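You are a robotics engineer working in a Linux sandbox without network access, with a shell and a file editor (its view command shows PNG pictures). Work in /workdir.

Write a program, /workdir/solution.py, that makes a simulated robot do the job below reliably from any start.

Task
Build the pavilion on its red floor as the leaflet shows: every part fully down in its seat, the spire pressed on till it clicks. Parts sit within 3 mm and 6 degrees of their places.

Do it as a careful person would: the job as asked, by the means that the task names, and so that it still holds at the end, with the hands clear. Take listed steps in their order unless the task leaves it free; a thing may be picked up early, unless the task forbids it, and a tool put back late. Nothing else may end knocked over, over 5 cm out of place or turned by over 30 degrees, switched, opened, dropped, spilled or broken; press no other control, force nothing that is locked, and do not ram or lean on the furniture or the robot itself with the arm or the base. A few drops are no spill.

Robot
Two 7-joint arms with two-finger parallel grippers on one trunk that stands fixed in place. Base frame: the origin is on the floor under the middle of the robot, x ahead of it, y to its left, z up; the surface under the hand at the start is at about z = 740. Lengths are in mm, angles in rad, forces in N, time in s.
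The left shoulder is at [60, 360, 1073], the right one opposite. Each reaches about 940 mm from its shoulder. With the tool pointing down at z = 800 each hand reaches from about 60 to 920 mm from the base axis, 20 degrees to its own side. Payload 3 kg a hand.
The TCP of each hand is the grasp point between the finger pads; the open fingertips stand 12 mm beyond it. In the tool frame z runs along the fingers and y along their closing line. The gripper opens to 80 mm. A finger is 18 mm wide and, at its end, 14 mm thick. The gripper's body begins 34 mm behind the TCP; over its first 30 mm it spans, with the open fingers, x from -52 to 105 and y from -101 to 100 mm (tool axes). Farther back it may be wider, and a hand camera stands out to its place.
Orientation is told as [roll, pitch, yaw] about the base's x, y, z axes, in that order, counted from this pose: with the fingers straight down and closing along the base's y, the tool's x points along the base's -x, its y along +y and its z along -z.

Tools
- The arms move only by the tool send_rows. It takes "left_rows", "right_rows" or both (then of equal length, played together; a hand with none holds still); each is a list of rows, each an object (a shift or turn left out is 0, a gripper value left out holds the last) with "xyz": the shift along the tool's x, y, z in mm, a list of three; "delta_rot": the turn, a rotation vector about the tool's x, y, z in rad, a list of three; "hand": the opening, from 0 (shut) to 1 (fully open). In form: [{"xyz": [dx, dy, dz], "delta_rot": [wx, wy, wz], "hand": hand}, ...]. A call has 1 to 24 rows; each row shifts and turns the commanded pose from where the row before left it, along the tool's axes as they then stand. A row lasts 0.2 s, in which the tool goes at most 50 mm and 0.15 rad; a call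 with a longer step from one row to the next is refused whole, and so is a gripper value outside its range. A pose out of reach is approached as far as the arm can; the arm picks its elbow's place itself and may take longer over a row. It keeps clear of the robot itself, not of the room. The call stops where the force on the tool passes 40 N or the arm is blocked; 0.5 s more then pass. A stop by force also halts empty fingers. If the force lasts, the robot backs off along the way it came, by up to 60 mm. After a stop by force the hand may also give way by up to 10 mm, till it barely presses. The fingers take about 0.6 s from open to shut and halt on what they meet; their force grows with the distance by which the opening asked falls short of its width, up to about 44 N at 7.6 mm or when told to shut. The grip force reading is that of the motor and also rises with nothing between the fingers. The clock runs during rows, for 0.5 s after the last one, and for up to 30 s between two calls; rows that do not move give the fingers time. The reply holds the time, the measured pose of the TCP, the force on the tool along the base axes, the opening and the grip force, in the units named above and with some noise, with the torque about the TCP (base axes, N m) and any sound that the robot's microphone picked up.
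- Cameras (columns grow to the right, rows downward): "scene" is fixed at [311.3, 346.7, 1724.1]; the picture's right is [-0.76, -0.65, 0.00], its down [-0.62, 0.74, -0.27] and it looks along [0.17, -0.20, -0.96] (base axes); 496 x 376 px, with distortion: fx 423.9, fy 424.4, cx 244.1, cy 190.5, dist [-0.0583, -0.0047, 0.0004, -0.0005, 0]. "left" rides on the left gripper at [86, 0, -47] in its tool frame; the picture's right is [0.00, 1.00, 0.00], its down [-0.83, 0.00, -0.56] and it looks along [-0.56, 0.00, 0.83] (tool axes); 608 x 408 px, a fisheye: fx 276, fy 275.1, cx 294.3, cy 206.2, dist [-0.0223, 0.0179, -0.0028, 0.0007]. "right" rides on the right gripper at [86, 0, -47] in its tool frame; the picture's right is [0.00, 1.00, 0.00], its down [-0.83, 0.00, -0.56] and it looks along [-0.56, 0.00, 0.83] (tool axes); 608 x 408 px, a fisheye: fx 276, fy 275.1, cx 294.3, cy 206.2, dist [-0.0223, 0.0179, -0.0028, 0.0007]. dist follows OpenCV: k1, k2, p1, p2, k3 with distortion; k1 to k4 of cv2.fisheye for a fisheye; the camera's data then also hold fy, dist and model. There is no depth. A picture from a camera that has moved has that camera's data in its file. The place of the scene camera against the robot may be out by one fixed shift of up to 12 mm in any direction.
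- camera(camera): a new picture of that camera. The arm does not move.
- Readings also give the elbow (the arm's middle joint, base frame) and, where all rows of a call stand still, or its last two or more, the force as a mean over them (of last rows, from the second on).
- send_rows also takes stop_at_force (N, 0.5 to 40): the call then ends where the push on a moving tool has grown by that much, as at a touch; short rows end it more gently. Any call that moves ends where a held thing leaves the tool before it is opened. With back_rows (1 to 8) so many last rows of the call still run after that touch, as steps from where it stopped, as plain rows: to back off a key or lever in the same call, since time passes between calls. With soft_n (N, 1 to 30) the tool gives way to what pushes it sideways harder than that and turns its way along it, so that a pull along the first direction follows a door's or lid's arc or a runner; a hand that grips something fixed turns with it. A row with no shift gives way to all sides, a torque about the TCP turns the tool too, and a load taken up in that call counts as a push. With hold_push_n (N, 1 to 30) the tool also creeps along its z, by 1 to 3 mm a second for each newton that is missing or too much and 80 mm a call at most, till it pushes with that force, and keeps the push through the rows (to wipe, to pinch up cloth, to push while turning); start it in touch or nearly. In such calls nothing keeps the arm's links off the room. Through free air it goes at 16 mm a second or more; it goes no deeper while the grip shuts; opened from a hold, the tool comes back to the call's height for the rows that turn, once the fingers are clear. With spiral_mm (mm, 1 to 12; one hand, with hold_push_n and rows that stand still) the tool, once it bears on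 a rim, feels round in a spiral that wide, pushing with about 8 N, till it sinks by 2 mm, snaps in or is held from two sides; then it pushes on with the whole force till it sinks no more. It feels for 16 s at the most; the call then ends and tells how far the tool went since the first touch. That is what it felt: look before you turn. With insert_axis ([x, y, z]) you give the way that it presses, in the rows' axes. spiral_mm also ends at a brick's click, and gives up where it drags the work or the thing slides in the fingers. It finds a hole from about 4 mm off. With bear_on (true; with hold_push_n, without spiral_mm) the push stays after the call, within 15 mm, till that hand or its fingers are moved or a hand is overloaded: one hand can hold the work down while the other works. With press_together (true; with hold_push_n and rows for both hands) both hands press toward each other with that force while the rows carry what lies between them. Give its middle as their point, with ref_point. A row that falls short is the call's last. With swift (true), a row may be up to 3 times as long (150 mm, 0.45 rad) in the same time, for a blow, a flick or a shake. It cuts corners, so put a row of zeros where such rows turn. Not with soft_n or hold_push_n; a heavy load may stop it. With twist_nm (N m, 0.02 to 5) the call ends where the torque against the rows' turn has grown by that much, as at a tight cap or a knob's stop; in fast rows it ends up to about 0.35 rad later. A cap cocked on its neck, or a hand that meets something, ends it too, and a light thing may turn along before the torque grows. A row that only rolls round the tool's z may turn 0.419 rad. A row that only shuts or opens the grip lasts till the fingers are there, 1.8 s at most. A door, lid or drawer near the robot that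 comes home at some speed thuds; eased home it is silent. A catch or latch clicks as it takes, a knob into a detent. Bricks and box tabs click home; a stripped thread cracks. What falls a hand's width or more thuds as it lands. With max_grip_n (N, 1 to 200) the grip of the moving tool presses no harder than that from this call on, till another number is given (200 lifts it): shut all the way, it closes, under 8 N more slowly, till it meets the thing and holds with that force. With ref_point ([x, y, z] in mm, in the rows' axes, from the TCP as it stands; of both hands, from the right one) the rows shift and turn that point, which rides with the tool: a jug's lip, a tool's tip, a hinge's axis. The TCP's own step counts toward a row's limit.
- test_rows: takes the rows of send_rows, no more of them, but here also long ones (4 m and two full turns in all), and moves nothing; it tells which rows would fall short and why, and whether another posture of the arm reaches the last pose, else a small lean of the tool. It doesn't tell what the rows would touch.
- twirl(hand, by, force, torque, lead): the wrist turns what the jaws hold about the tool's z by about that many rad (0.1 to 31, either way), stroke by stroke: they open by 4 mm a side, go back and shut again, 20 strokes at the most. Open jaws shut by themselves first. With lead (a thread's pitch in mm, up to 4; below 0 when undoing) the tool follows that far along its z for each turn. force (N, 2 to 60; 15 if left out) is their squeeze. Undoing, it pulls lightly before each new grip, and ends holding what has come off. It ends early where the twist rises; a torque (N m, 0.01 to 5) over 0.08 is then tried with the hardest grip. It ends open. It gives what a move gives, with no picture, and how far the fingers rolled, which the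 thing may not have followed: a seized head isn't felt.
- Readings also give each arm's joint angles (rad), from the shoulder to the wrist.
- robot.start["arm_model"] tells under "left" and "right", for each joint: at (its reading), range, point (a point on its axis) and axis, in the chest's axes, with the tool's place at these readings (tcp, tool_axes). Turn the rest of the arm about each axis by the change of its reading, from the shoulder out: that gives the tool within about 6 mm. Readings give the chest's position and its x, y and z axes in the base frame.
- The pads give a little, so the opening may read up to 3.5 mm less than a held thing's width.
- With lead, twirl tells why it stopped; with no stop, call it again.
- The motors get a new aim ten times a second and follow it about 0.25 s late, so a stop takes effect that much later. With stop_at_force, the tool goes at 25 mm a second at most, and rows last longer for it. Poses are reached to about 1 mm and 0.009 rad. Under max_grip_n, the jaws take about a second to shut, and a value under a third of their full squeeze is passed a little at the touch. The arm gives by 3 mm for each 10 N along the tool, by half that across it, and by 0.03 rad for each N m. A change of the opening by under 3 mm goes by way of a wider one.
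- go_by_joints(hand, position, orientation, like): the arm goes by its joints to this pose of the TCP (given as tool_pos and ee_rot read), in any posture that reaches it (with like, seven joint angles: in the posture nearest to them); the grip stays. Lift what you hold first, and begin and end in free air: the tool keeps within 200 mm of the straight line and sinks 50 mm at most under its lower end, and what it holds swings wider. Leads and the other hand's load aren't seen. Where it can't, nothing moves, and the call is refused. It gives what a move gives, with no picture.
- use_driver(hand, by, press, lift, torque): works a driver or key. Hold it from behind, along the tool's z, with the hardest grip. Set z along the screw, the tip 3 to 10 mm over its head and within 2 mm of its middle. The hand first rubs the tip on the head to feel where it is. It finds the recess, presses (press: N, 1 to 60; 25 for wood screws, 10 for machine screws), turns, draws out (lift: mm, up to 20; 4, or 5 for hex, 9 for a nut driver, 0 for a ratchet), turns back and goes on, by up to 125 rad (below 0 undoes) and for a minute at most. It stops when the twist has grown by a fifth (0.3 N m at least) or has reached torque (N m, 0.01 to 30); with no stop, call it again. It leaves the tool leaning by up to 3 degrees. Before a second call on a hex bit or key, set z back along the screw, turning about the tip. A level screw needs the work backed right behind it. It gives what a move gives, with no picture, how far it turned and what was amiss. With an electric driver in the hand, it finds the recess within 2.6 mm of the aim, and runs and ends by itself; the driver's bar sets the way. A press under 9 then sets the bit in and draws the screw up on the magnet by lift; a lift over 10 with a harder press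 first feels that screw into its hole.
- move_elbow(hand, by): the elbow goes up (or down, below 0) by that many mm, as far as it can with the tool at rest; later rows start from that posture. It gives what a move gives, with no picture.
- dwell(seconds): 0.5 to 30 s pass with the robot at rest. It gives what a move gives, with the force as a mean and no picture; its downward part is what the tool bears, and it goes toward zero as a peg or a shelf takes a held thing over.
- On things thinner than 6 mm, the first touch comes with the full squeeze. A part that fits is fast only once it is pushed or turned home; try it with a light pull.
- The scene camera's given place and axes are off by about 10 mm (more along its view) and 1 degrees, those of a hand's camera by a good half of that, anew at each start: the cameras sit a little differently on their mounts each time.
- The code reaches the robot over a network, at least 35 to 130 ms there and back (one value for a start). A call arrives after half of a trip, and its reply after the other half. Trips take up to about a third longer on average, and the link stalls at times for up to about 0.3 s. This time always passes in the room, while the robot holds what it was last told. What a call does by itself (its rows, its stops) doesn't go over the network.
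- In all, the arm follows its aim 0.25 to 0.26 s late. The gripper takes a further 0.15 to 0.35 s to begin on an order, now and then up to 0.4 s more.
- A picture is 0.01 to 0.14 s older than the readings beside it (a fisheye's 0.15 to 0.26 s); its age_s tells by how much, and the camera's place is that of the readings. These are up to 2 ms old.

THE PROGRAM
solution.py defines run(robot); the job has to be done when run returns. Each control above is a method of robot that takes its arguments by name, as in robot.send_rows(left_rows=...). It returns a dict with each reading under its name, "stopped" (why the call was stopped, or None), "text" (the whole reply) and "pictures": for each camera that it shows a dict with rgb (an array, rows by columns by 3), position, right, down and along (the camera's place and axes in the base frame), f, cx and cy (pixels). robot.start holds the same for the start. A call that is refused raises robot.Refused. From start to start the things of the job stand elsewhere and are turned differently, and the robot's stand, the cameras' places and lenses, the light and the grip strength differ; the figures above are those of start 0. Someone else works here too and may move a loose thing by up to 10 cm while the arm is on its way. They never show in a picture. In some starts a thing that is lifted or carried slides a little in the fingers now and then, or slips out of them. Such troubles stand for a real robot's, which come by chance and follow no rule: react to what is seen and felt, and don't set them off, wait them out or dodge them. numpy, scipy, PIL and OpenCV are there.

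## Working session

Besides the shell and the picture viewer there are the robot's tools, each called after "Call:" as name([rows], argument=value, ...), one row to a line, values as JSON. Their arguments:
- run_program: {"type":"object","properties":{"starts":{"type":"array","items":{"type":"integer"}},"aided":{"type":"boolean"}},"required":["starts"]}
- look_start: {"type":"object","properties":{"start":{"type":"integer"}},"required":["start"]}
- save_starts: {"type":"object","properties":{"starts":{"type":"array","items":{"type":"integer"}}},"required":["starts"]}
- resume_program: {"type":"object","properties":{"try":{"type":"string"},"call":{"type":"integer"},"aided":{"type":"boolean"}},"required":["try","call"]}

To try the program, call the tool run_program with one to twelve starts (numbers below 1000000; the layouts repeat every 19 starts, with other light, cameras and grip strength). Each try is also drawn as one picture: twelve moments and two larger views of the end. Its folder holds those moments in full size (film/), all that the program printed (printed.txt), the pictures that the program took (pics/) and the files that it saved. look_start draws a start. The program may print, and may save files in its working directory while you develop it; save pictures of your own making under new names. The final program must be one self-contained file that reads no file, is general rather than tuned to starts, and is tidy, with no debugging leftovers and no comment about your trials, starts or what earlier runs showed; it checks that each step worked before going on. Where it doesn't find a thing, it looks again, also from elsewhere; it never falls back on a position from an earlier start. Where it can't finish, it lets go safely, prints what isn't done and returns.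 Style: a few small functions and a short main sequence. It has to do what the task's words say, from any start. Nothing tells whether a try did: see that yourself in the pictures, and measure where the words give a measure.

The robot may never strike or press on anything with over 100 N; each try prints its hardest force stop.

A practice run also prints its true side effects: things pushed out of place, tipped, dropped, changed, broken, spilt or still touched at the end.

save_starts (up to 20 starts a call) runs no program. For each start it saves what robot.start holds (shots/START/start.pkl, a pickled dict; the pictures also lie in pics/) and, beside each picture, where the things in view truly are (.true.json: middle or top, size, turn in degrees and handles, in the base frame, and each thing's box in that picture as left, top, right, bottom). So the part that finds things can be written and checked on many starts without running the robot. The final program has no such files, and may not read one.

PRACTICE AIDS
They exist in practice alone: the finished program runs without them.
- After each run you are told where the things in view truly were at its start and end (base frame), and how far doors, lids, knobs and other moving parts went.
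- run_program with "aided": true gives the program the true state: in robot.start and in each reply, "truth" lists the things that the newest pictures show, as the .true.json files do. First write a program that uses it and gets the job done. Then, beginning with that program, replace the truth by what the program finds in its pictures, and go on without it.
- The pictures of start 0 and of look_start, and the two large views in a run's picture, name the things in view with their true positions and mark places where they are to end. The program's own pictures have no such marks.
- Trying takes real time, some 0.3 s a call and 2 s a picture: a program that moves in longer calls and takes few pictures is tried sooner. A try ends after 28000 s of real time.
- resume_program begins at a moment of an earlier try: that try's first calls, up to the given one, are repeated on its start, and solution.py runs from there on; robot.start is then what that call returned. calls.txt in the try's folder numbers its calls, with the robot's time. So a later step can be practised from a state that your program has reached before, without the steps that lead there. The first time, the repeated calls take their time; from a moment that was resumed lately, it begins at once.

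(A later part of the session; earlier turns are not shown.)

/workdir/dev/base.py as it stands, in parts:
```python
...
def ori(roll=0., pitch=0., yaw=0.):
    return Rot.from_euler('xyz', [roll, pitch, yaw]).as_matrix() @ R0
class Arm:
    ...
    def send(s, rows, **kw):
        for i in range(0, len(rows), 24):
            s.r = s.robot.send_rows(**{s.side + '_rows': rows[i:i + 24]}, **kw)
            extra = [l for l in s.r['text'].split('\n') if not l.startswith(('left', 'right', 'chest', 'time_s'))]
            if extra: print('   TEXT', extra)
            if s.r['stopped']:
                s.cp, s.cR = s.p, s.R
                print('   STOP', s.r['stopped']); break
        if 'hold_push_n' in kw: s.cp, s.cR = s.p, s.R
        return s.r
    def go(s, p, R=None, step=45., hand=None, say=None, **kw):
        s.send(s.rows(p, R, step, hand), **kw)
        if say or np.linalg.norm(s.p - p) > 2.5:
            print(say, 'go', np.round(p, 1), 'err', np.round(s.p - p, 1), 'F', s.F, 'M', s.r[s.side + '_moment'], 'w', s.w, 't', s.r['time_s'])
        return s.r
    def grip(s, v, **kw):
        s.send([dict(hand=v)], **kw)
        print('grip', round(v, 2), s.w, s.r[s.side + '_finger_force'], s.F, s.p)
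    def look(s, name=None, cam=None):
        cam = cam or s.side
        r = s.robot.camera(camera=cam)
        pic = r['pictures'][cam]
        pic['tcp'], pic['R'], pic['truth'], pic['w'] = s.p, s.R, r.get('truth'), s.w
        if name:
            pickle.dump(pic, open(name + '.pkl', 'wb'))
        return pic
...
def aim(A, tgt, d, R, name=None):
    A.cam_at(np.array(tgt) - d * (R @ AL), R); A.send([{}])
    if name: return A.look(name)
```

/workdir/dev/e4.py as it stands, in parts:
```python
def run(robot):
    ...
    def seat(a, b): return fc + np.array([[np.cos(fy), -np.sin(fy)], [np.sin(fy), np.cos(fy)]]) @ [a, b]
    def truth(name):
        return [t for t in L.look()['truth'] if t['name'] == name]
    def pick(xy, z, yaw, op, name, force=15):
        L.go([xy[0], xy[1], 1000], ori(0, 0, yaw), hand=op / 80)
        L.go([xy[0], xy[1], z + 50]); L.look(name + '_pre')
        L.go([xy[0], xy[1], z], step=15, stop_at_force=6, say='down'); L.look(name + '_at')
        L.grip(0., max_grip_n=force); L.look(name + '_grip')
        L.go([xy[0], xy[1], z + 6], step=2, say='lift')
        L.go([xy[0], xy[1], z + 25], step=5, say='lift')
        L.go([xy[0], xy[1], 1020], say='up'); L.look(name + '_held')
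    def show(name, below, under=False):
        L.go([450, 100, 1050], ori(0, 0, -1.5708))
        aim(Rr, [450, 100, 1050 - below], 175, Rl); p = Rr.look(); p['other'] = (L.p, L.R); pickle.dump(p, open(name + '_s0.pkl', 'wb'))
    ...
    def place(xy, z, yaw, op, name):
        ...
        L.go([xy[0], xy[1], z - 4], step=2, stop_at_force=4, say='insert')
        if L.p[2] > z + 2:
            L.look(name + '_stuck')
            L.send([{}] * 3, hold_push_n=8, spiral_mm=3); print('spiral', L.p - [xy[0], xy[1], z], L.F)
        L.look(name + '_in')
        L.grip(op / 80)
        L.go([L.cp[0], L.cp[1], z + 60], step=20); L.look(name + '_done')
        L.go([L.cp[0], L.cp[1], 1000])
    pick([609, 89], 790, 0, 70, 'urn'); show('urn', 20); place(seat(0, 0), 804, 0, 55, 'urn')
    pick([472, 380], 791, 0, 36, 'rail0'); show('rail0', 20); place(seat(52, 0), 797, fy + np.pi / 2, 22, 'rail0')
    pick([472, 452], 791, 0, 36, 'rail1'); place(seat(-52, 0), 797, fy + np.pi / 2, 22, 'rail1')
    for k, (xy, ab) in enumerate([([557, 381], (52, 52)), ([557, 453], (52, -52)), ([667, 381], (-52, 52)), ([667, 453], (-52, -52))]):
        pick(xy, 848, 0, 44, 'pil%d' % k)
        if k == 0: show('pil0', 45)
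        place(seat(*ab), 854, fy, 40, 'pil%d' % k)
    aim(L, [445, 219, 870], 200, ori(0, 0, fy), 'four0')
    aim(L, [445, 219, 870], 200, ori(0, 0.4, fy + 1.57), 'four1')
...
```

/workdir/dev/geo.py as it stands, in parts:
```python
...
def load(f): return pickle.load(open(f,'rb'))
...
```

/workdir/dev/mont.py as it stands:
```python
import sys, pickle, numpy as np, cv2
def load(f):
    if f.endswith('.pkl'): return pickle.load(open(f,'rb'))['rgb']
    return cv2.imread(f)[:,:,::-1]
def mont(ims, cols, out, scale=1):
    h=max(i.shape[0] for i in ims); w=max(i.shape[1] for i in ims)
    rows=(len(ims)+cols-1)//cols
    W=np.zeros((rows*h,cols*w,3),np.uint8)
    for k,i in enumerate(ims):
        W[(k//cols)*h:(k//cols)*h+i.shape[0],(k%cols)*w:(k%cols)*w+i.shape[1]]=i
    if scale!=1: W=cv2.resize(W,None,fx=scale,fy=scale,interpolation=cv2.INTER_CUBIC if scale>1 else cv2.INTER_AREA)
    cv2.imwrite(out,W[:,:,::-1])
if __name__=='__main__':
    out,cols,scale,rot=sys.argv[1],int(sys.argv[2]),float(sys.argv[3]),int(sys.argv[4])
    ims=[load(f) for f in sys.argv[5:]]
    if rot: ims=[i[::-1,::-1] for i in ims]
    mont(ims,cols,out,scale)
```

View /workdir/pics/a.png

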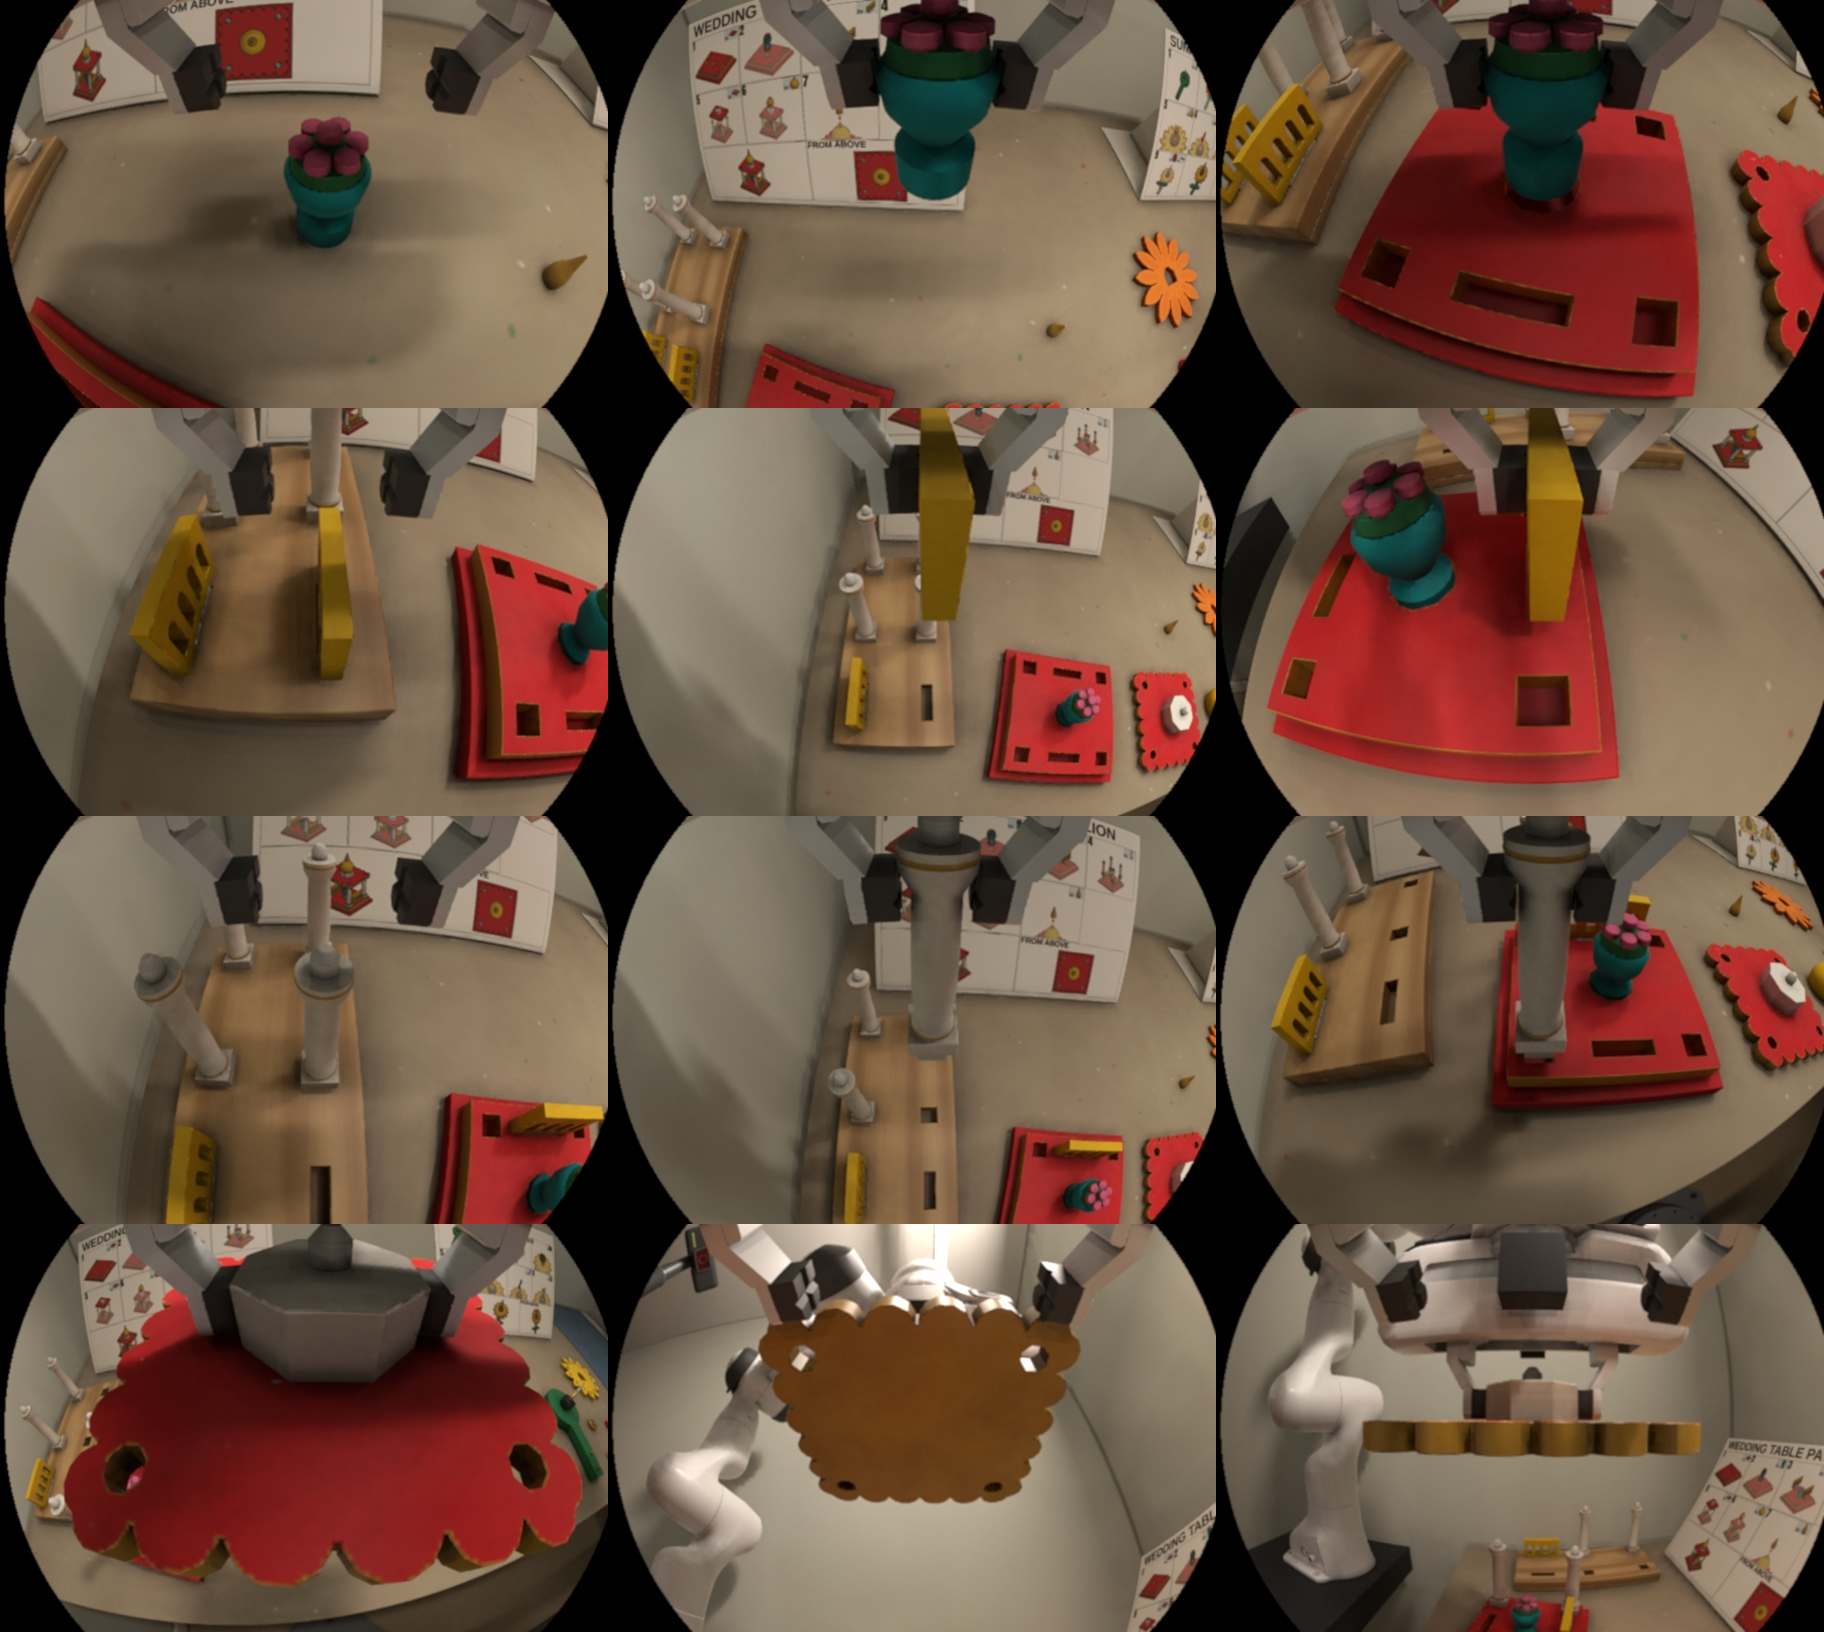

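```bash
cd /workdir; python3 - <<'EOF'
s=open('dev/base.py').read()
s=s.replace("'chest', 'time_s'))]","'chest', 'time_s', 'stops so', 'stopped in'))]").replace("print('   STOP', s.r['stopped']); break","print('   STOP', s.r['stopped'][:75]); break")
s=s.replace("""        if say or np.linalg.norm(s.p - p) > 2.5:""","""        if not s.r['stopped'] and np.linalg.norm(s.F) < 2.5:
            s.cp = s.cp + .5 * (s.p - s.cp)
            s.cR = Rot.from_rotvec(.4 * Rot.from_matrix(s.R @ s.cR.T).as_rotvec()).as_matrix() @ s.cR
        if say or np.linalg.norm(s.p - p) > 4:""")
open('dev/base.py','w').write(s)
s=open('dev/e4.py').read()
s=s[:s.index("    pick([609, 89]")]
s=s.replace("def pick(xy, z, yaw, op, name, force=15):","def pick(xy, z, yaw, op, name, force=15, roll=0.):\n        L.go([L.cp[0], L.cp[1], 1000], ori(roll, 0, yaw))")
s=s.replace("L.go([xy[0], xy[1], 1000], ori(0, 0, yaw), hand","L.go([xy[0], xy[1], 1000], ori(roll, 0, yaw), hand")
s=s.replace("L.go([xy[0], xy[1], 1020], say='up'); L.look(name + '_held')","L.go([xy[0], xy[1], 1020], say='up'); L.look(name + '_held')\n        if roll: L.grip(0., max_grip_n=20); L.look(name + '_held2')\n        L.go([xy[0], min(xy[1], 380), 1020])")
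s+='''    pick([609, 89], 790, 0, 70, 'urn'); place(seat(0, 0), 803, 0, 55, 'urn')
    pick([472, 380], 800, 0, 36, 'rail0'); place(seat(52, 0), 805, fy + np.pi / 2, 22, 'rail0')
    pick([472, 451.5], 802, 0, 30, 'rail1', force=5, roll=.21); place(seat(-52, 0), 807, fy + np.pi / 2, 22, 'rail1')
    for k, (xy, ab) in enumerate([([557, 381], (52, 52)), ([557, 453], (52, -52)), ([667, 381], (-52, 52)), ([667, 453], (-52, -52))]):
        pick(xy, 853, np.pi / 2, 44, 'pil%d' % k)
        place(seat(*ab), 858, fy, 40, 'pil%d' % k)
    aim(L, [445, 219, 870], 200, ori(0, 0, fy), 'four0')
    aim(L, [445, 219, 870], 200, ori(0, 0.4, fy + 1.57), 'four1')
    L.go([409, 16, 1000], ori())
    pick([409, 16], 768, np.radians(-8), 75, 'roof'); place(fc, 895, fy, 75, 'roof')
    aim(L, [445, 219, 900], 200, ori(0, 0, fy), 'roofon0')
    L.go([445, 100, 1000], ori()); L.go([403, -127, 950], ori()); L.look('dome_far')
    d = truth('onion dome')[0]['centre']; L.go([d[0], d[1], 850]); d = truth('onion dome')[0]['centre']; print(d)
    pick(d[:2], 764, 0, 80, 'dome'); show('dome', 5, True); place(fc, 925, 0, 75, 'dome')
    L.go([445, 219, 1020]); L.go([563, -61, 1020], ori()); L.go([563, -61, 850]); d = truth('spire')[0]['centre']; print(d)
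    pick(d[:2], 754, 0, 40, 'spire'); show('spire', 5, True)
    L.go([fc[0], fc[1], 1050], ori()); L.go([fc[0], fc[1], 985], ori(), say='hover'); L.look('spire_hover')
'''
open('dev/e5.py','w').write(s)
EOF
cat dev/base.py dev/e5.py > solution.py
```

```text
(no output)
```

Call:
run_program(starts=[0], aided=true)

```text
start 0: the program ran to its end; ended at 398 s after 289 calls; force stops 2, the hardest at 59 N; side effects: pv spire is still touched; picture: runs/008_start0/film.png
truly, at the start (base frame, mm): pavilion floor middle [445.0, 219.0, 754.0], turned -13.0 degrees; foam pillar middle [557.0, 453.0, 811.0], turned -90.0 degrees; foam pillar middle [557.0, 381.0, 811.0], turned -90.0 degrees; foam pillar middle [667.0, 453.0, 811.0], turned -90.0 degrees; foam pillar middle [667.0, 381.0, 811.0], turned -90.0 degrees; foam railing middle [472.0, 452.0, 776.0], turned -90.0 degrees; foam railing middle [472.0, 380.0, 776.0], turned -90.0 degrees; flower urn middle [609.0, 89.0, 776.0], turned 125.0 degrees; pavilion roof middle [409.0, 16.0, 763.0], turned -98.0 degrees; onion dome middle [403.0, -127.0, 770.0], turned -92.0 degrees; spire middle [563.0, -61.0, 758.0], turned -49.0 degrees; large petal ring middle [602.0, -290.0, 745.0], turned -82.0 degrees; foam ladybird middle [457.0, -285.0, 749.0], turned -90.0 degrees; leaflet middle [838.0, 245.0, 873.0], turned -93.0 degrees; leaf pair middle [372.0, -300.0, 746.0], turned -96.0 degrees; drying block middle [557.0, 417.0, 751.0], turned -90.0 degrees
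truly, at the end (base frame, mm): pavilion floor middle [445.0, 217.0, 754.0], turned -13.0 degrees; foam pillar middle [560.0, 143.0, 763.0], turned -13.0 degrees; foam pillar middle [494.0, 347.0, 752.0], turned 89.0 degrees; foam pillar middle [667.0, 458.0, 811.0], turned -91.0 degrees; foam pillar middle [298.0, 279.0, 749.0], turned 145.0 degrees; foam railing middle [395.0, 228.0, 781.0], turned -13.0 degrees; foam railing middle [496.0, 204.0, 781.0], turned -13.0 degrees; flower urn middle [446.0, 215.0, 790.0], turned 119.0 degrees; pavilion roof middle [490.0, 284.0, 803.0], turned -93.0 degrees; onion dome middle [418.0, -45.0, 770.0], turned -162.0 degrees; spire middle [444.0, 219.0, 989.0], turned -51.0 degrees; foam ladybird middle [457.0, -285.0, 749.0], turned -90.0 degrees; seed disc middle [457.0, -375.0, 746.0], turned -90.0 degrees; leaf pair middle [372.0, -300.0, 746.0], turned -96.0 degrees; drying block middle [557.0, 424.0, 751.0], turned -91.0 degrees; large petal ring middle [602.0, -290.0, 745.0], turned -82.0 degrees
-0.03, -0.02, 0.0] w 7.7 t 350.3
   TEXT ['hardest press of base, trunk or arm so far: 39 N']
grip 0.94 75.2 0.0 [ 0.6  0.2 -0.6] [446.7 218.8 919.9]
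   TEXT ['hardest press of base, trunk or arm so far: 39 N']
   TEXT ['hardest press of base, trunk or arm so far: 39 N']
   TEXT ['hardest press of base, trunk or arm so far: 39 N']
   TEXT ['hardest press of base, trunk or arm so far: 39 N']
   TEXT ['hardest press of base, trunk or arm so far: 39 N']
[563.0, -61.0, 758.0]
   TEXT ['hardest press of base, trunk or arm so far: 39 N']
   TEXT ['hardest press of base, trunk or arm so far: 39 N']
   TEXT ['hardest press of base, trunk or arm so far: 39 N']
   TEXT ['hardest press of base, trunk or arm so far: 39 N']
down go [563. -61. 754.] err [ 1.3 -0.1 -0.2] F [0.1 0.2 1. ] M [-0.01, -0.01, 0.03] w 42.2 t 366.3
   TEXT ['hardest press of base, trunk or arm so far: 39 N']
grip 0.0 16.4 12.8 [0.6 0.  0.9] [564.3 -61.1 753.7]
   TEXT ['hardest press of base, trunk or arm so far: 39 N']
lift go [563. -61. 760.] err [0.3 0.7 0.4] F [ 0.3 -0.8 -0.7] M [-0.04, -0.02, 0.0] w 16.4 t 370.5
   TEXT ['hardest press of base, trunk or arm so far: 39 N']
lift go [563. -61. 779.] err [-0.1  0.8  1.1] F [-0.1 -0.4 -0.8] M [0.01, 0.03, 0.0] w 16.4 t 371.9
   TEXT ['hardest press of base, trunk or arm so far: 39 N']
up go [ 563.  -61. 1020.] err [-1.4  1.4 -0.5] F [ 0.6  1.6 -1.4] M [0.02, 0.01, 0.0] w 16.4 t 373.7
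   TEXT ['hardest press of base, trunk or arm so far: 39 N']
   TEXT ['hardest press of base, trunk or arm so far: 39 N']
   TEXT ['hardest press of base, trunk or arm so far: 39 N']
   TEXT ['hardest press of base, trunk or arm so far: 39 N']
   TEXT ['hardest press of base, trunk or arm so far: 39 N']
   TEXT ['hardest press of base, trunk or arm so far: 39 N']
   TEXT ['hardest press of base, trunk or arm so far: 39 N']
   TEXT ['hardest press of base, trunk or arm so far: 39 N']
   TEXT ['hardest press of base, trunk or arm so far: 39 N']
   TEXT ['hardest press of base, trunk or arm so far: 39 N']
   TEXT ['hardest press of base, trunk or arm so far: 39 N']
   TEXT ['hardest press of base, trunk or arm so far: 39 N']
   TEXT ['hardest press of base, trunk or arm so far: 39 N']
   TEXT ['hardest press of base, trunk or arm so far: 39 N']
   TEXT ['hardest press of base, trunk or arm so far: 39 N']
   TEXT ['hardest press of base, trunk or arm so far: 39 N']
hover go [445.4 218.7 985. ] err [-0.2  0.9  0. ] F [-0.5 -0.1 -0.7] M [0.0, -0.05, -0.03] w 16.4 t 398.2
```

```bash
cd /workdir; cat $(ls -d runs/* | tail -1)/printed.txt | cut -c1-150 | grep -v -E '^(up|down|None) ' | head -90
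```

```text
grip 0.0 36.0 12.3 [0.2 0.3 0.4] [609.2  89.3 789.3]
lift go [609  89 796] err [ 0.2  0.1 -1. ] F [ 0.2  0.5 -0.3] M [0.02, -0.01, -0.03] w 36.0 t 15.8
lift go [609  89 815] err [ 1.2 -0.4 -0.4] F [-0.5  0.2 -0.3] M [0.0, -0.02, 0.01] w 36.0 t 17.2
above go [445.4 218.7 821. ] err [0.8 0.7 0. ] F [-0.6  0.3 -0.3] M [-0.03, -0.03, 0.02] w 36.0 t 23.8
   STOP stopped in row 12 (left hand): the force on the tool changed by as much as 
insert go [445.4 218.7 799. ] err [ 1.7 -0.7  3.3] F [-0.8  1.1  0.6] M [-0.02, -0.02, 0.03] w 36.0 t 27.0
grip 0.69 54.8 0.0 [0.3 0.5 0.4] [447.1 218.  802.3]
grip 0.0 9.2 26.0 [-0.2  0.6 -0.1] [472.3 380.2 800.5]
lift go [472 380 806] err [-0.2 -0.2 -0.3] F [-1.2  0.4  0.5] M [-0.03, -0.01, 0.02] w 9.2 t 41.7
lift go [472 380 825] err [-0.4  1.   0.8] F [-1.  -1.  -0.7] M [0.03, -0.01, 0.02] w 9.2 t 43.0
above go [496.1 207.3 823. ] err [ 0.4  0.  -0.6] F [-0.2  0.1  0.6] M [-0.03, -0.05, 0.0] w 9.2 t 50.5
   STOP stopped in row 4 (left hand): the force on the tool changed by as much as w
insert go [496.1 207.3 801. ] err [ 0.4 -1.1 18.3] F [-0.8  0.1  0.2] M [-0.01, -0.01, -0.02] w 9.2 t 51.9
   TEXT ['the left tool went since the first touch: [3.2, 0.0, -0.2]']
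spiral [ 3.78 -0.45  0.3 ] [-1.8  1.5  7.1]
grip 0.28 22.2 0.1 [ 0.  -0.5 -0.4] [500.  206.6 805.4]
grip 0.0 11.9 3.4 [-0.1 -0.4 -0.4] [472.8 450.7 800.3]
   STOP stopped in row 4 (left hand): the held thing left the tool; the commanded p
lift go [472.  451.5 808. ] err [ 0.7 -0.2 -1. ] F [-0.5  1.7  1.9] M [0.03, 0.01, -0.08] w 9.3 t 87.8
lift go [472.  451.5 827. ] err [-1.  -0.2 -0.6] F [ 0.1 -1.5 -0.4] M [-0.02, -0.02, -0.01] w 9.3 t 89.4
grip 0.0 9.3 25.1 [-0.4  0.5 -0.2] [ 470.7  451.9 1017.7]
above go [394.7 230.1 825. ] err [ 0.3 -1.1  1.1] F [ 0.8 -0.2  2.7] M [-0.01, -0.01, 0.02] w 9.3 t 98.4
   STOP stopped in row 2 (left hand): the force on the tool changed by as much as w
insert go [394.7 230.1 803. ] err [ 0.8 -1.2 22.8] F [0.2 0.  1.2] M [-0.06, -0.01, 0.02] w 9.3 t 99.6
   TEXT ['the left tool went since the first touch: [-1.0, -0.5, -13.7]']
   STOP stopped in row 3 (left hand): it sank and bears again, or is held from two 
spiral [-0.28 -1.75  4.7 ] [0.  0.1 0.8]
grip 0.28 22.2 0.1 [ 0.2 -0.5  0.7] [394.4 228.4 811.6]
grip 0.0 22.5 12.7 [-0.3  0.1  1.2] [557.  380.3 852.2]
lift go [557 381 859] err [ 0.2 -0.3  0.6] F [ 0.1  1.  -0.2] M [-0.03, -0.03, -0.01] w 22.5 t 118.9
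lift go [557 381 878] err [ 0.3 -0.2  0.9] F [ 0.7  0.3 -0.3] M [0.01, 0.03, 0.01] w 22.5 t 120.3
above go [507.6 258.  876. ] err [-0.8  0.6  0.1] F [ 0.3 -1.   0.4] M [0.02, 0.03, -0.01] w 22.5 t 128.1
   STOP stopped in row 4 (left hand): the force on the tool changed by as much as w
insert go [507.6 258.  854. ] err [-0.5 -0.3 18.1] F [ 0.3 -0.2  0.3] M [0.02, -0.02, 0.0] w 22.5 t 129.6
   TEXT ['the left tool went since the first touch: [-2.7, -1.0, -6.0]']
   STOP stopped in row 3 (left hand): it sank and bears again, or is held from two 
spiral [-2.17 -1.57  7.9 ] [-0.1 -0.7  0.5]
grip 0.5 39.9 0.1 [-0.2  0.4 -0.1] [505.3 256.4 865.9]
grip 0.0 22.6 12.7 [-1.   0.3 -0.4] [557.1 454.2 853. ]
lift go [557 453 859] err [0.5 0.3 0.5] F [0.3 0.2 0.1] M [0.01, 0.0, 0.03] w 22.6 t 156.0
lift go [557 453 878] err [-0.2  0.   0.2] F [ 0.   0.3 -0.5] M [-0.01, -0.01, 0.01] w 22.6 t 157.4
above go [484.7 156.5 876. ] err [ 0.5 -0.2 -0.5] F [ 0.  -0.5 -0.1] M [0.0, 0.01, 0.0] w 22.6 t 165.3
   STOP stopped in row 3 (left hand): the force on the tool changed by as much as w
insert go [484.7 156.5 854. ] err [ 0.7 -0.  19.1] F [-0.1 -0.3  0.4] M [0.01, -0.01, 0.03] w 22.6 t 166.7
   TEXT ['the left tool went since the first touch: [-3.0, 2.8, -6.4]']
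   STOP stopped in row 3 (left hand): the held thing left the tool; the commanded p
spiral [-1.87  2.57  8.5 ] [-0.8  0.1 -0.6]
grip 0.5 40.0 0.1 [ 0.1 -0.1 -0.3] [482.8 159.  866.6]
grip 0.0 22.3 12.8 [ 0.  -0.5  1.2] [666.9 380.2 852.4]
lift go [667 381 859] err [-0.3 -0.9 -0.3] F [ 0.7 -0.9  0.1] M [-0.01, 0.02, 0.03] w 22.3 t 196.9
lift go [667 381 878] err [-0.2 -0.2  0.6] F [-0.7 -0.6  1.5] M [0.0, -0.02, 0.0] w 22.3 t 198.3
above go [406.1 280.9 876. ] err [-0.3  1.1  0.5] F [-0.5  0.  -0.8] M [0.01, -0.04, -0.01] w 17.9 t 206.6
   STOP stopped in row 6 (left hand): the force on the tool changed by as much as w
insert go [406.1 280.9 854. ] err [-0.3 -0.1 14.9] F [ 0.2 -1.1  1.3] M [-0.02, -0.01, -0.01] w 17.9 t 208.4
   TEXT ['the left tool went since the first touch: [-0.9, -0.7, -4.1]']
spiral [-1.03 -1.17  6.8 ] [0.3 0.8 8.2]
grip 0.5 39.4 0.0 [-0.1 -0.5 -0.1] [405.  279.7 865. ]
   TEXT ['the left forearm leant on something, up to 38 N', 'hardest press of base, trunk or arm so far: 36 N']
   STOP stopped in row 2 (left hand): the arm was blocked (forearm on something out
   TEXT ['the left forearm leant on something, up to 40 N', 'hardest press of base, trunk or arm so far: 39 N']
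   STOP stopped in row 4 (left hand): the arm was blocked (forearm on something out
   TEXT ['hardest press of base, trunk or arm so far: 39 N']
grip 0.0 0.1 15.8 [ 0.3 -0.6 -0.3] [669.2 448.2 946.4]
   TEXT ['hardest press of base, trunk or arm so far: 39 N']
   TEXT ['the left forearm leant on something, up to 6 N', 'hardest press of base, trunk or arm so far: 39 N']
   STOP stopped in row 19 (left hand): the force on the tool passed its limit at 44
lift go [667 453 859] err [ 8.7 -0.9 27.2] F [0.3 0.3 4.7] M [0.07, 0.07, -0.02] w 0.1 t 254.1
   TEXT ['hardest press of base, trunk or arm so far: 39 N']
lift go [667 453 878] err [ 2.6 -0.5  8.3] F [-0.1 -0.8 17.6] M [0.07, 0.18, -0.02] w 0.1 t 255.3
   TEXT ['hardest press of base, trunk or arm so far: 39 N']
   TEXT ['hardest press of base, trunk or arm so far: 39 N']
   TEXT ['hardest press of base, trunk or arm so far: 39 N']
   TEXT ['hardest press of base, trunk or arm so far: 39 N']
   TEXT ['hardest press of base, trunk or arm so far: 39 N']
above go [383.2 179.4 876. ] err [ 0.4 -0.8  0.2] F [ 0.  -1.1  1. ] M [-0.01, -0.02, 0.0] w 0.1 t 263.2
   TEXT ['hardest press of base, trunk or arm so far: 39 N']
insert go [383.2 179.4 854. ] err [-0.  -0.2  1.2] F [-0.5  0.5  0.1] M [0.02, 0.01, -0.04] w 0.1 t 266.3
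   TEXT ['hardest press of base, trunk or arm so far: 39 N']
grip 0.5 40.2 0.1 [-0.1  0.1 -0.1] [383.2 179.2 855.2]
   TEXT ['hardest press of base, trunk or arm so far: 39 N']
   TEXT ['hardest press of base, trunk or arm so far: 39 N']
   TEXT ['hardest press of base, trunk or arm so far: 39 N']
   TEXT ['hardest press of base, trunk or arm so far: 39 N']
   TEXT ['hardest press of base, trunk or arm so far: 39 N']
   TEXT ['hardest press of base, trunk or arm so far: 39 N']
   TEXT ['hardest press of base, trunk or arm so far: 39 N']
   TEXT ['hardest press of base, trunk or arm so far: 39 N']
   TEXT ['hardest press of base, trunk or arm so far: 39 N']
   TEXT ['hardest press of base, trunk or arm so far: 39 N']
   TEXT ['hardest press of base, trunk or arm so far: 39 N']
```

```bash
cd /workdir; R=runs/008_start0; python3 dev/mont.py pics/a.png 3 1 1 $R/rail0_stuck.pkl $R/rail1_grip.pkl $R/rail1_held2.pkl $R/pil0_stuck.pkl $R/pil0_in.pkl $R/pil2_above.pkl $R/dome_s0.pkl $R/spire_s2.pkl $R/spire_hover.pkl; grep -n -i -E "forearm|elbow" $R/calls.txt | head -5; head -c 900 $R/calls.txt
```

```text
1 3.3 s send_rows
2 4.5 s send_rows
3 6.9 s send_rows
4 8.3 s send_rows
5 8.4 s camera
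6 11.0 s send_rows
7 11.1 s camera
8 14.3 s send_rows
9 14.4 s camera
10 15.8 s send_rows
11 17.2 s send_rows
12 18.9 s send_rows
13 19.0 s camera
14 19.8 s send_rows
15 21.4 s send_rows
16 23.0 s send_rows
17 23.8 s send_rows
18 23.9 s camera
19 27.0 s send_rows
20 27.1 s camera
21 28.3 s send_rows
22 29.6 s send_rows
23 29.7 s camera
24 31.1 s send_rows
25 31.9 s send_rows
26 33.6 s send_rows
27 35.0 s send_rows
28 35.1 s camera
29 37.7 s send_rows
30 37.8 s camera
31 40.4 s send_rows
32 40.5 s camera
33 41.7 s send_rows
34 43.0 s send_rows
35 44.6 s send_rows
36 44.7 s camera
37 45.5 s send_rows
38 48.1 s send_rows
39 49.7 s send_rows
40 50.5 s send_rows
41 50.6 s camera
42 51.9 s send_rows
43 52.0 s camera
44 70.0 s send_rows
45 70.1 s camera
46 71.6 s send_rows
47 72.8 s send_rows
48 72.8 s camera
```

View /workdir/pics/a.png

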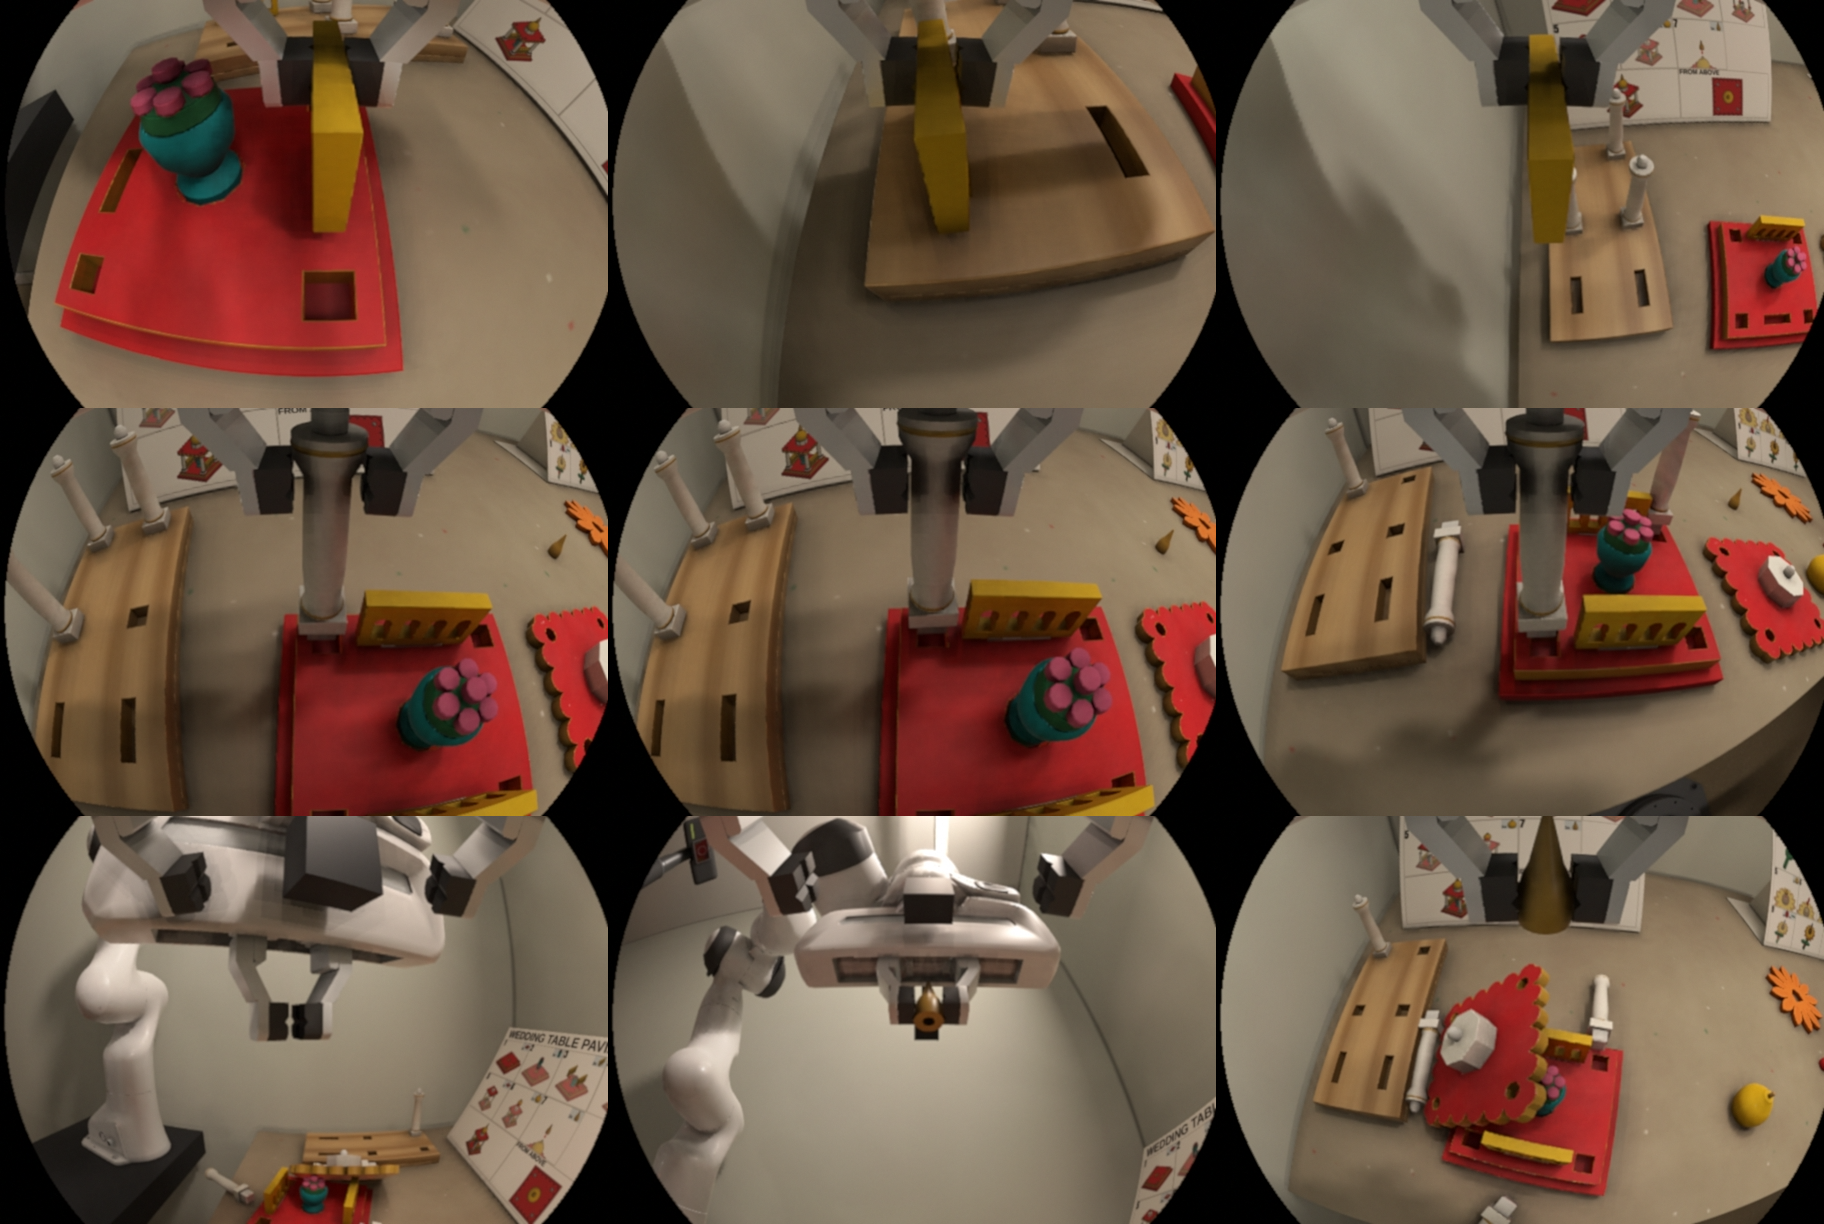

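```bash
cd /workdir; R=runs/008_start0; grep -v hardest $R/printed.txt | tail -32 | head -18 | cut -c1-170; python3 - <<'EOF'
import pickle
for n in ['dome_far','dome_pre','dome_at','dome_grip','dome_held']:
    p=pickle.load(open('/workdir/runs/008_start0/%s.pkl'%n,'rb'))
    print(n,p['tcp'],p['w'],[(t['centre'],t['yaw']) for t in p['truth'] if 'dome' in t['name']])
for n in ['roof','dome','spire']:
    p=pickle.load(open('/workdir/runs/004_start0/%s.pkl'%n,'rb'))
    print(n,p['tcp'],p['w'],[(t['centre'],t['yaw']) for t in p['truth'] if 'dome' in t['name']])
EOF
cat > dev/e6.py <<'EOF'
def run(robot):
    L = Arm(robot, 'left'); Rr = Arm(robot, 'right')
    Rr.go([350, -450, 1100])
    def st(tag): print(tag, L.p, np.array(L.r['left_joint angles']), L.r['left_elbow'], 't', L.r['time_s'])
    for p, yaw in [([557, 300, 1000], 0), ([557, 300, 1000], .8), ([557, 300, 1000], 1.57), ([667, 350, 1000], 1.57), ([450, 200, 1000], 0), ([450, 200, 1000], -1.57), ([667, 350, 1000], 0), ([667, 350, 1000], 1.57)]:
        L.go(p, ori(0, 0, yaw)); st('yaw %.2f' % yaw)
    L.r = robot.move_elbow(hand='left', by=200); st('elbow up'); print(L.r['stopped'], L.r['text'][-300:])
    L.go([667, 350, 950]); st('down')
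    L.go([667, 350, 1000]); st('up')
    L.go([600, 300, 1000]); st('side')
    q = L.r['left_joint angles']
    L.r = robot.go_by_joints(hand='left', position=[600, 300, 1000], orientation=[0, 0, 1.57], like=[q[0] + .5, q[1], q[2] + .5] + list(q[3:])); st('joints'); print(L.r['stopped'], L.r['text'][-200:])
    L.cp, L.cR = np.array([600., 300, 1000]), ori(0, 0, 1.57)
    L.go([600, 300, 950]); st('down')
    L.go([650, 350, 950]); st('side')
    L.go([650, 350, 1000]); st('up')
    L.go([500, 200, 1000], ori(0, 0, -.5)); st('far')
    L.go([650, -60, 900]); st('far')
    for x in (720, 740, 760, 780, 800):
        rows = L.rows([x, -40, 768]); L.cp = L.p
        r = robot.test_rows(left_rows=rows); print(x, {k: v for k, v in r.items() if k not in ('pictures', 'truth')})
    for x in (720, 740, 750, 760, 770, 780, 800):
        L.go([x, -40, 830], say='reach'); st('reach')
    L.go([500, 200, 1000], ori(0, 0, 0)); st('back')
    for yaw in (-1, -2, -2.5, -3.1): L.go([500, 200, 1000], ori(0, 0, yaw)); st('yaw %.2f' % yaw)
    for yaw in (-1.5, 0, 1, 2, 2.5, 3.1): L.go([500, 200, 1000], ori(0, 0, yaw)); st('yaw %.2f' % yaw)
EOF
cat dev/base.py dev/e6.py > solution.py
```

```text
down go [409  16 768] err [-0.5 -0.5 -1.4] F [-0.1  0.  -0.1] M [0.04, -0.02, -0.01] w 74.7 t 284.9
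grip 0.0 51.9 12.7 [ 0.4 -0.1 -0.2] [408.5  15.4 766.6]
lift go [409  16 774] err [ 0.6  0.  -0.8] F [-0.4  0.2  0.1] M [0.02, 0.0, 0.01] w 51.9 t 289.5
lift go [409  16 793] err [ 0.8  0.7 -0.3] F [ 0.3  0.5 -0.4] M [0.01, -0.01, 0.03] w 51.9 t 290.9
up go [ 409   16 1020] err [ 1.8 -0.2 -0.1] F [ 0.5 -0.4  0. ] M [0.01, 0.0, -0.04] w 51.9 t 292.7
above go [445.4 218.7 913. ] err [-0.1  0.1  0.6] F [0.2 0.2 3.2] M [-0.14, -0.12, 0.02] w 51.9 t 297.2
insert go [445.4 218.7 891. ] err [ 0.6 -0.1  1. ] F [-0.8 -0.3  3. ] M [-0.17, -0.23, -0.04] w 51.9 t 300.1
grip 0.94 74.8 0.1 [ 0.5  0.2 -0.1] [445.2 219.2 890.6]
[403.0, -127.0, 770.0]
   STOP stopped in row 4 (left hand): the force on the tool changed by as much as w
down go [ 403. -127.  764.] err [ 0.6 -0.1  1.8] F [0.2 0.1 0.4] M [0.01, 0.03, -0.04] w 79.8 t 317.1
grip 0.0 54.0 12.4 [ 0.  -0.2  0.4] [ 403.7 -127.   765.8]
lift go [ 403. -127.  770.] err [0.6 0.  0.4] F [-0.3 -0.2  0.8] M [-0.01, 0.01, 0.0] w 53.7 t 321.3
lift go [ 403. -127.  789.] err [-0.8  0.4  0.4] F [-0.6 -0.4  0.4] M [0.0, -0.01, 0.0] w 53.7 t 322.7
up go [ 403. -127. 1020.] err [ 0.  -1.7  1.1] F [ 0.1 -0.8 -0.2] M [-0.02, 0.02, 0.0] w 53.7 t 324.5
   STOP stopped in row 10 (left hand): the held thing left the tool; the commanded 
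None go [ 450  100 1050] err [-15.1 -74.  -10.8] F [-0.7 -0.7  0.1] M [-0.05, -0.05, -0.02] w 36.1 t 327.9
   STOP stopped in row 8 (left hand): the force on the tool passed its limit at 59 
dome_far [ 403.8 -125.9  951.2] 74.8 [([403.0, -127.0, 770.0], -92.0)]
dome_pre [ 401.1 -126.   813.4] 79.8 [([403.0, -127.0, 770.0], -92.0)]
dome_at [ 403.6 -127.1  765.8] 79.8 [([403.0, -127.0, 770.0], -92.0)]
dome_grip [ 403.7 -127.   765.8] 54.0 [([403.0, -127.0, 770.0], -92.0)]
dome_held [ 403.  -128.7 1021.1] 53.7 [([402.0, -129.0, 1025.0], -92.0)]
roof [400.2  16.7 883.8] 80.1 [([403.0, -127.0, 770.0], -92.0)]
dome [ 409.4 -127.8  839.4] 80.1 [([425.0, -174.0, 770.0], -92.0)]
spire [567.5 -61.8 827.7] 80.1 [([441.0, -206.0, 770.0], -92.0)]
```

Call:
run_program(starts=[0], aided=true)

```text
start 0: the program ran to its end; ended at 67 s after 42 calls; force stops 0; side effects: none; picture: runs/009_start0/film.png
truly, at the start (base frame, mm): pavilion floor middle [445.0, 219.0, 754.0], turned -13.0 degrees; foam pillar middle [557.0, 453.0, 811.0], turned -90.0 degrees; foam pillar middle [557.0, 381.0, 811.0], turned -90.0 degrees; foam pillar middle [667.0, 453.0, 811.0], turned -90.0 degrees; foam pillar middle [667.0, 381.0, 811.0], turned -90.0 degrees; foam railing middle [472.0, 452.0, 776.0], turned -90.0 degrees; foam railing middle [472.0, 380.0, 776.0], turned -90.0 degrees; flower urn middle [609.0, 89.0, 776.0], turned 125.0 degrees; pavilion roof middle [409.0, 16.0, 763.0], turned -98.0 degrees; onion dome middle [403.0, -127.0, 770.0], turned -92.0 degrees; spire middle [563.0, -61.0, 758.0], turned -49.0 degrees; large petal ring middle [602.0, -290.0, 745.0], turned -82.0 degrees; foam ladybird middle [457.0, -285.0, 749.0], turned -90.0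 degrees; leaflet middle [838.0, 245.0, 873.0], turned -93.0 degrees; leaf pair middle [372.0, -300.0, 746.0], turned -96.0 degrees; drying block middle [557.0, 417.0, 751.0], turned -90.0 degrees
truly, at the end (base frame, mm): pavilion floor middle [445.0, 219.0, 754.0], turned -13.0 degrees; foam pillar middle [557.0, 453.0, 811.0], turned -90.0 degrees; foam pillar middle [557.0, 381.0, 811.0], turned -90.0 degrees; foam pillar middle [667.0, 453.0, 811.0], turned -90.0 degrees; foam pillar middle [667.0, 381.0, 811.0], turned -90.0 degrees; foam railing middle [472.0, 452.0, 776.0], turned -90.0 degrees; foam railing middle [472.0, 380.0, 776.0], turned -90.0 degrees; flower urn middle [609.0, 89.0, 776.0], turned 125.0 degrees; pavilion roof middle [409.0, 16.0, 763.0], turned -98.0 degrees; onion dome middle [403.0, -127.0, 770.0], turned -92.0 degrees; spire middle [563.0, -61.0, 758.0], turned -49.0 degrees; drying block middle [557.0, 417.0, 751.0], turned -90.0 degrees; clock stalk middle [455.0, -500.0, 787.0], turned -90.0 degrees; seed disc middle [457.0, -375.0, 746.0], turned -90.0 degrees; leaf pair middle [372.0, -300.0, 746.0], turned -96.0 degrees; leaflet middle [847.0, 247.0, 873.0], turned -91.0 degrees
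13 -0.07  0.91  0.08  1.11  0.01] [333.7, 193.3, 1135.8] t 37.4
reach go [750 -40 830] err [-0.6 -0.2  0.5] F [-1.2 -0.4  2.5] M [0.14, -0.13, 0.03] w 80.1 t 38.2
reach [749.4 -40.2 830.5] [ 0.56  1.19 -0.08  0.79  0.07  1.17  0.01] [336.9, 193.0, 1110.7] t 38.2
reach go [760 -40 830] err [-1.2  0.1 -1.4] F [ 0.7  0.3 -0.2] M [0.0, -0.04, 0.03] w 80.1 t 39.1
reach [758.8 -39.9 828.6] [ 0.55  1.32 -0.07  0.55  0.07  1.27  0.01] [342.8, 194.1, 1071.4] t 39.1
reach go [770 -40 830] err [-9.6 -0.2 -0.3] F [-0.2  0.5 -0.1] M [0.0, 0.0, 0.02] w 80.1 t 39.9
reach [760.4 -40.2 829.7] [ 0.54  1.36 -0.07  0.47  0.07  1.31  0.01] [341.6, 198.1, 1055.1] t 39.9
reach go [780 -40 830] err [-19.3   0.8   0.1] F [-1.  -1.6  1.3] M [0.11, -0.11, 0.01] w 80.1 t 40.7
reach [760.7 -39.2 830.1] [ 0.54  1.38 -0.07  0.45  0.07  1.32  0.01] [343.5, 194.3, 1055.2] t 40.7
reach go [800 -40 830] err [-39.4   0.9  -0.1] F [ 0.3 -0.3  0.5] M [0.05, -0.1, -0.04] w 80.1 t 41.5
reach [760.6 -39.1 829.9] [ 0.54  1.38 -0.07  0.45  0.07  1.32  0.01] [343.5, 194.3, 1055.2] t 41.5
None go [ 500  200 1000] err [-17.   -0.3  -3.2] F [ 0.8  0.4 -0.2] M [-0.02, 0.0, 0.01] w 80.1 t 45.5
back [483.  199.7 996.8] [ 0.51 -0.19 -0.15  2.49 -0.04  0.84  0.38] [83.4, 361.2, 1400.3] t 45.5
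None go [ 500  200 1000] err [-10.8   0.7  -1.2] F [-0.4  0.1 -0.8] M [0.0, 0.02, 0.01] w 80.1 t 48.4
yaw -1.00 [489.2 200.7 998.8] [ 0.58 -0.18 -0.23  2.47 -0.05  0.85 -0.61] [91.2, 361.3, 1396.2] t 48.4
None go [ 500  200 1000] err [-4.8  0.7  0.7] F [ 0.   0.4 -0.2] M [0.02, 0.01, -0.02] w 80.1 t 50.7
yaw -2.00 [ 495.2  200.7 1000.7] [ 0.65 -0.16 -0.29  2.44 -0.07  0.85 -1.6 ] [93.3, 365.0, 1396.7] t 50.7
yaw -2.50 [497.5 200.6 999.7] [ 0.68 -0.15 -0.33  2.44 -0.07  0.86 -2.1 ] [99.8, 363.1, 1395.9] t 52.1
yaw -3.10 [498.  200.2 999.7] [ 0.72 -0.16 -0.37  2.44 -0.07  0.85 -2.7 ] [98.6, 365.4, 1393.7] t 53.8
yaw -1.50 [ 500.  201. 1000.] [ 0.65 -0.15 -0.3   2.44 -0.06  0.85 -1.11] [98.5, 361.2, 1395.0] t 56.8
yaw 0.00 [ 500.1  200.8 1000.4] [ 0.51 -0.14 -0.16  2.43 -0.04  0.86  0.38] [98.6, 354.3, 1395.3] t 59.6
yaw 1.00 [500.4 200.5 999.6] [ 0.43 -0.14 -0.08  2.43 -0.01  0.85  1.36] [93.5, 347.8, 1397.3] t 61.8
yaw 2.00 [ 499.6  201.  1000.2] [-0.78 -0.33  1.11  2.42  0.38  0.9   2.06] [64.5, 263.3, 1383.1] t 64.3
yaw 2.50 [500.2 199.2 999.9] [-1.22 -1.14  1.34  2.33  1.1   1.43  2.08] [40.3, 68.1, 1221.9] t 65.9
yaw 3.10 [ 500.4  201.  1000.7] [-1.41 -1.72  1.2   2.3   1.44  1.95  2.07] [85.3, 37.0, 1057.0] t 67.0
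```

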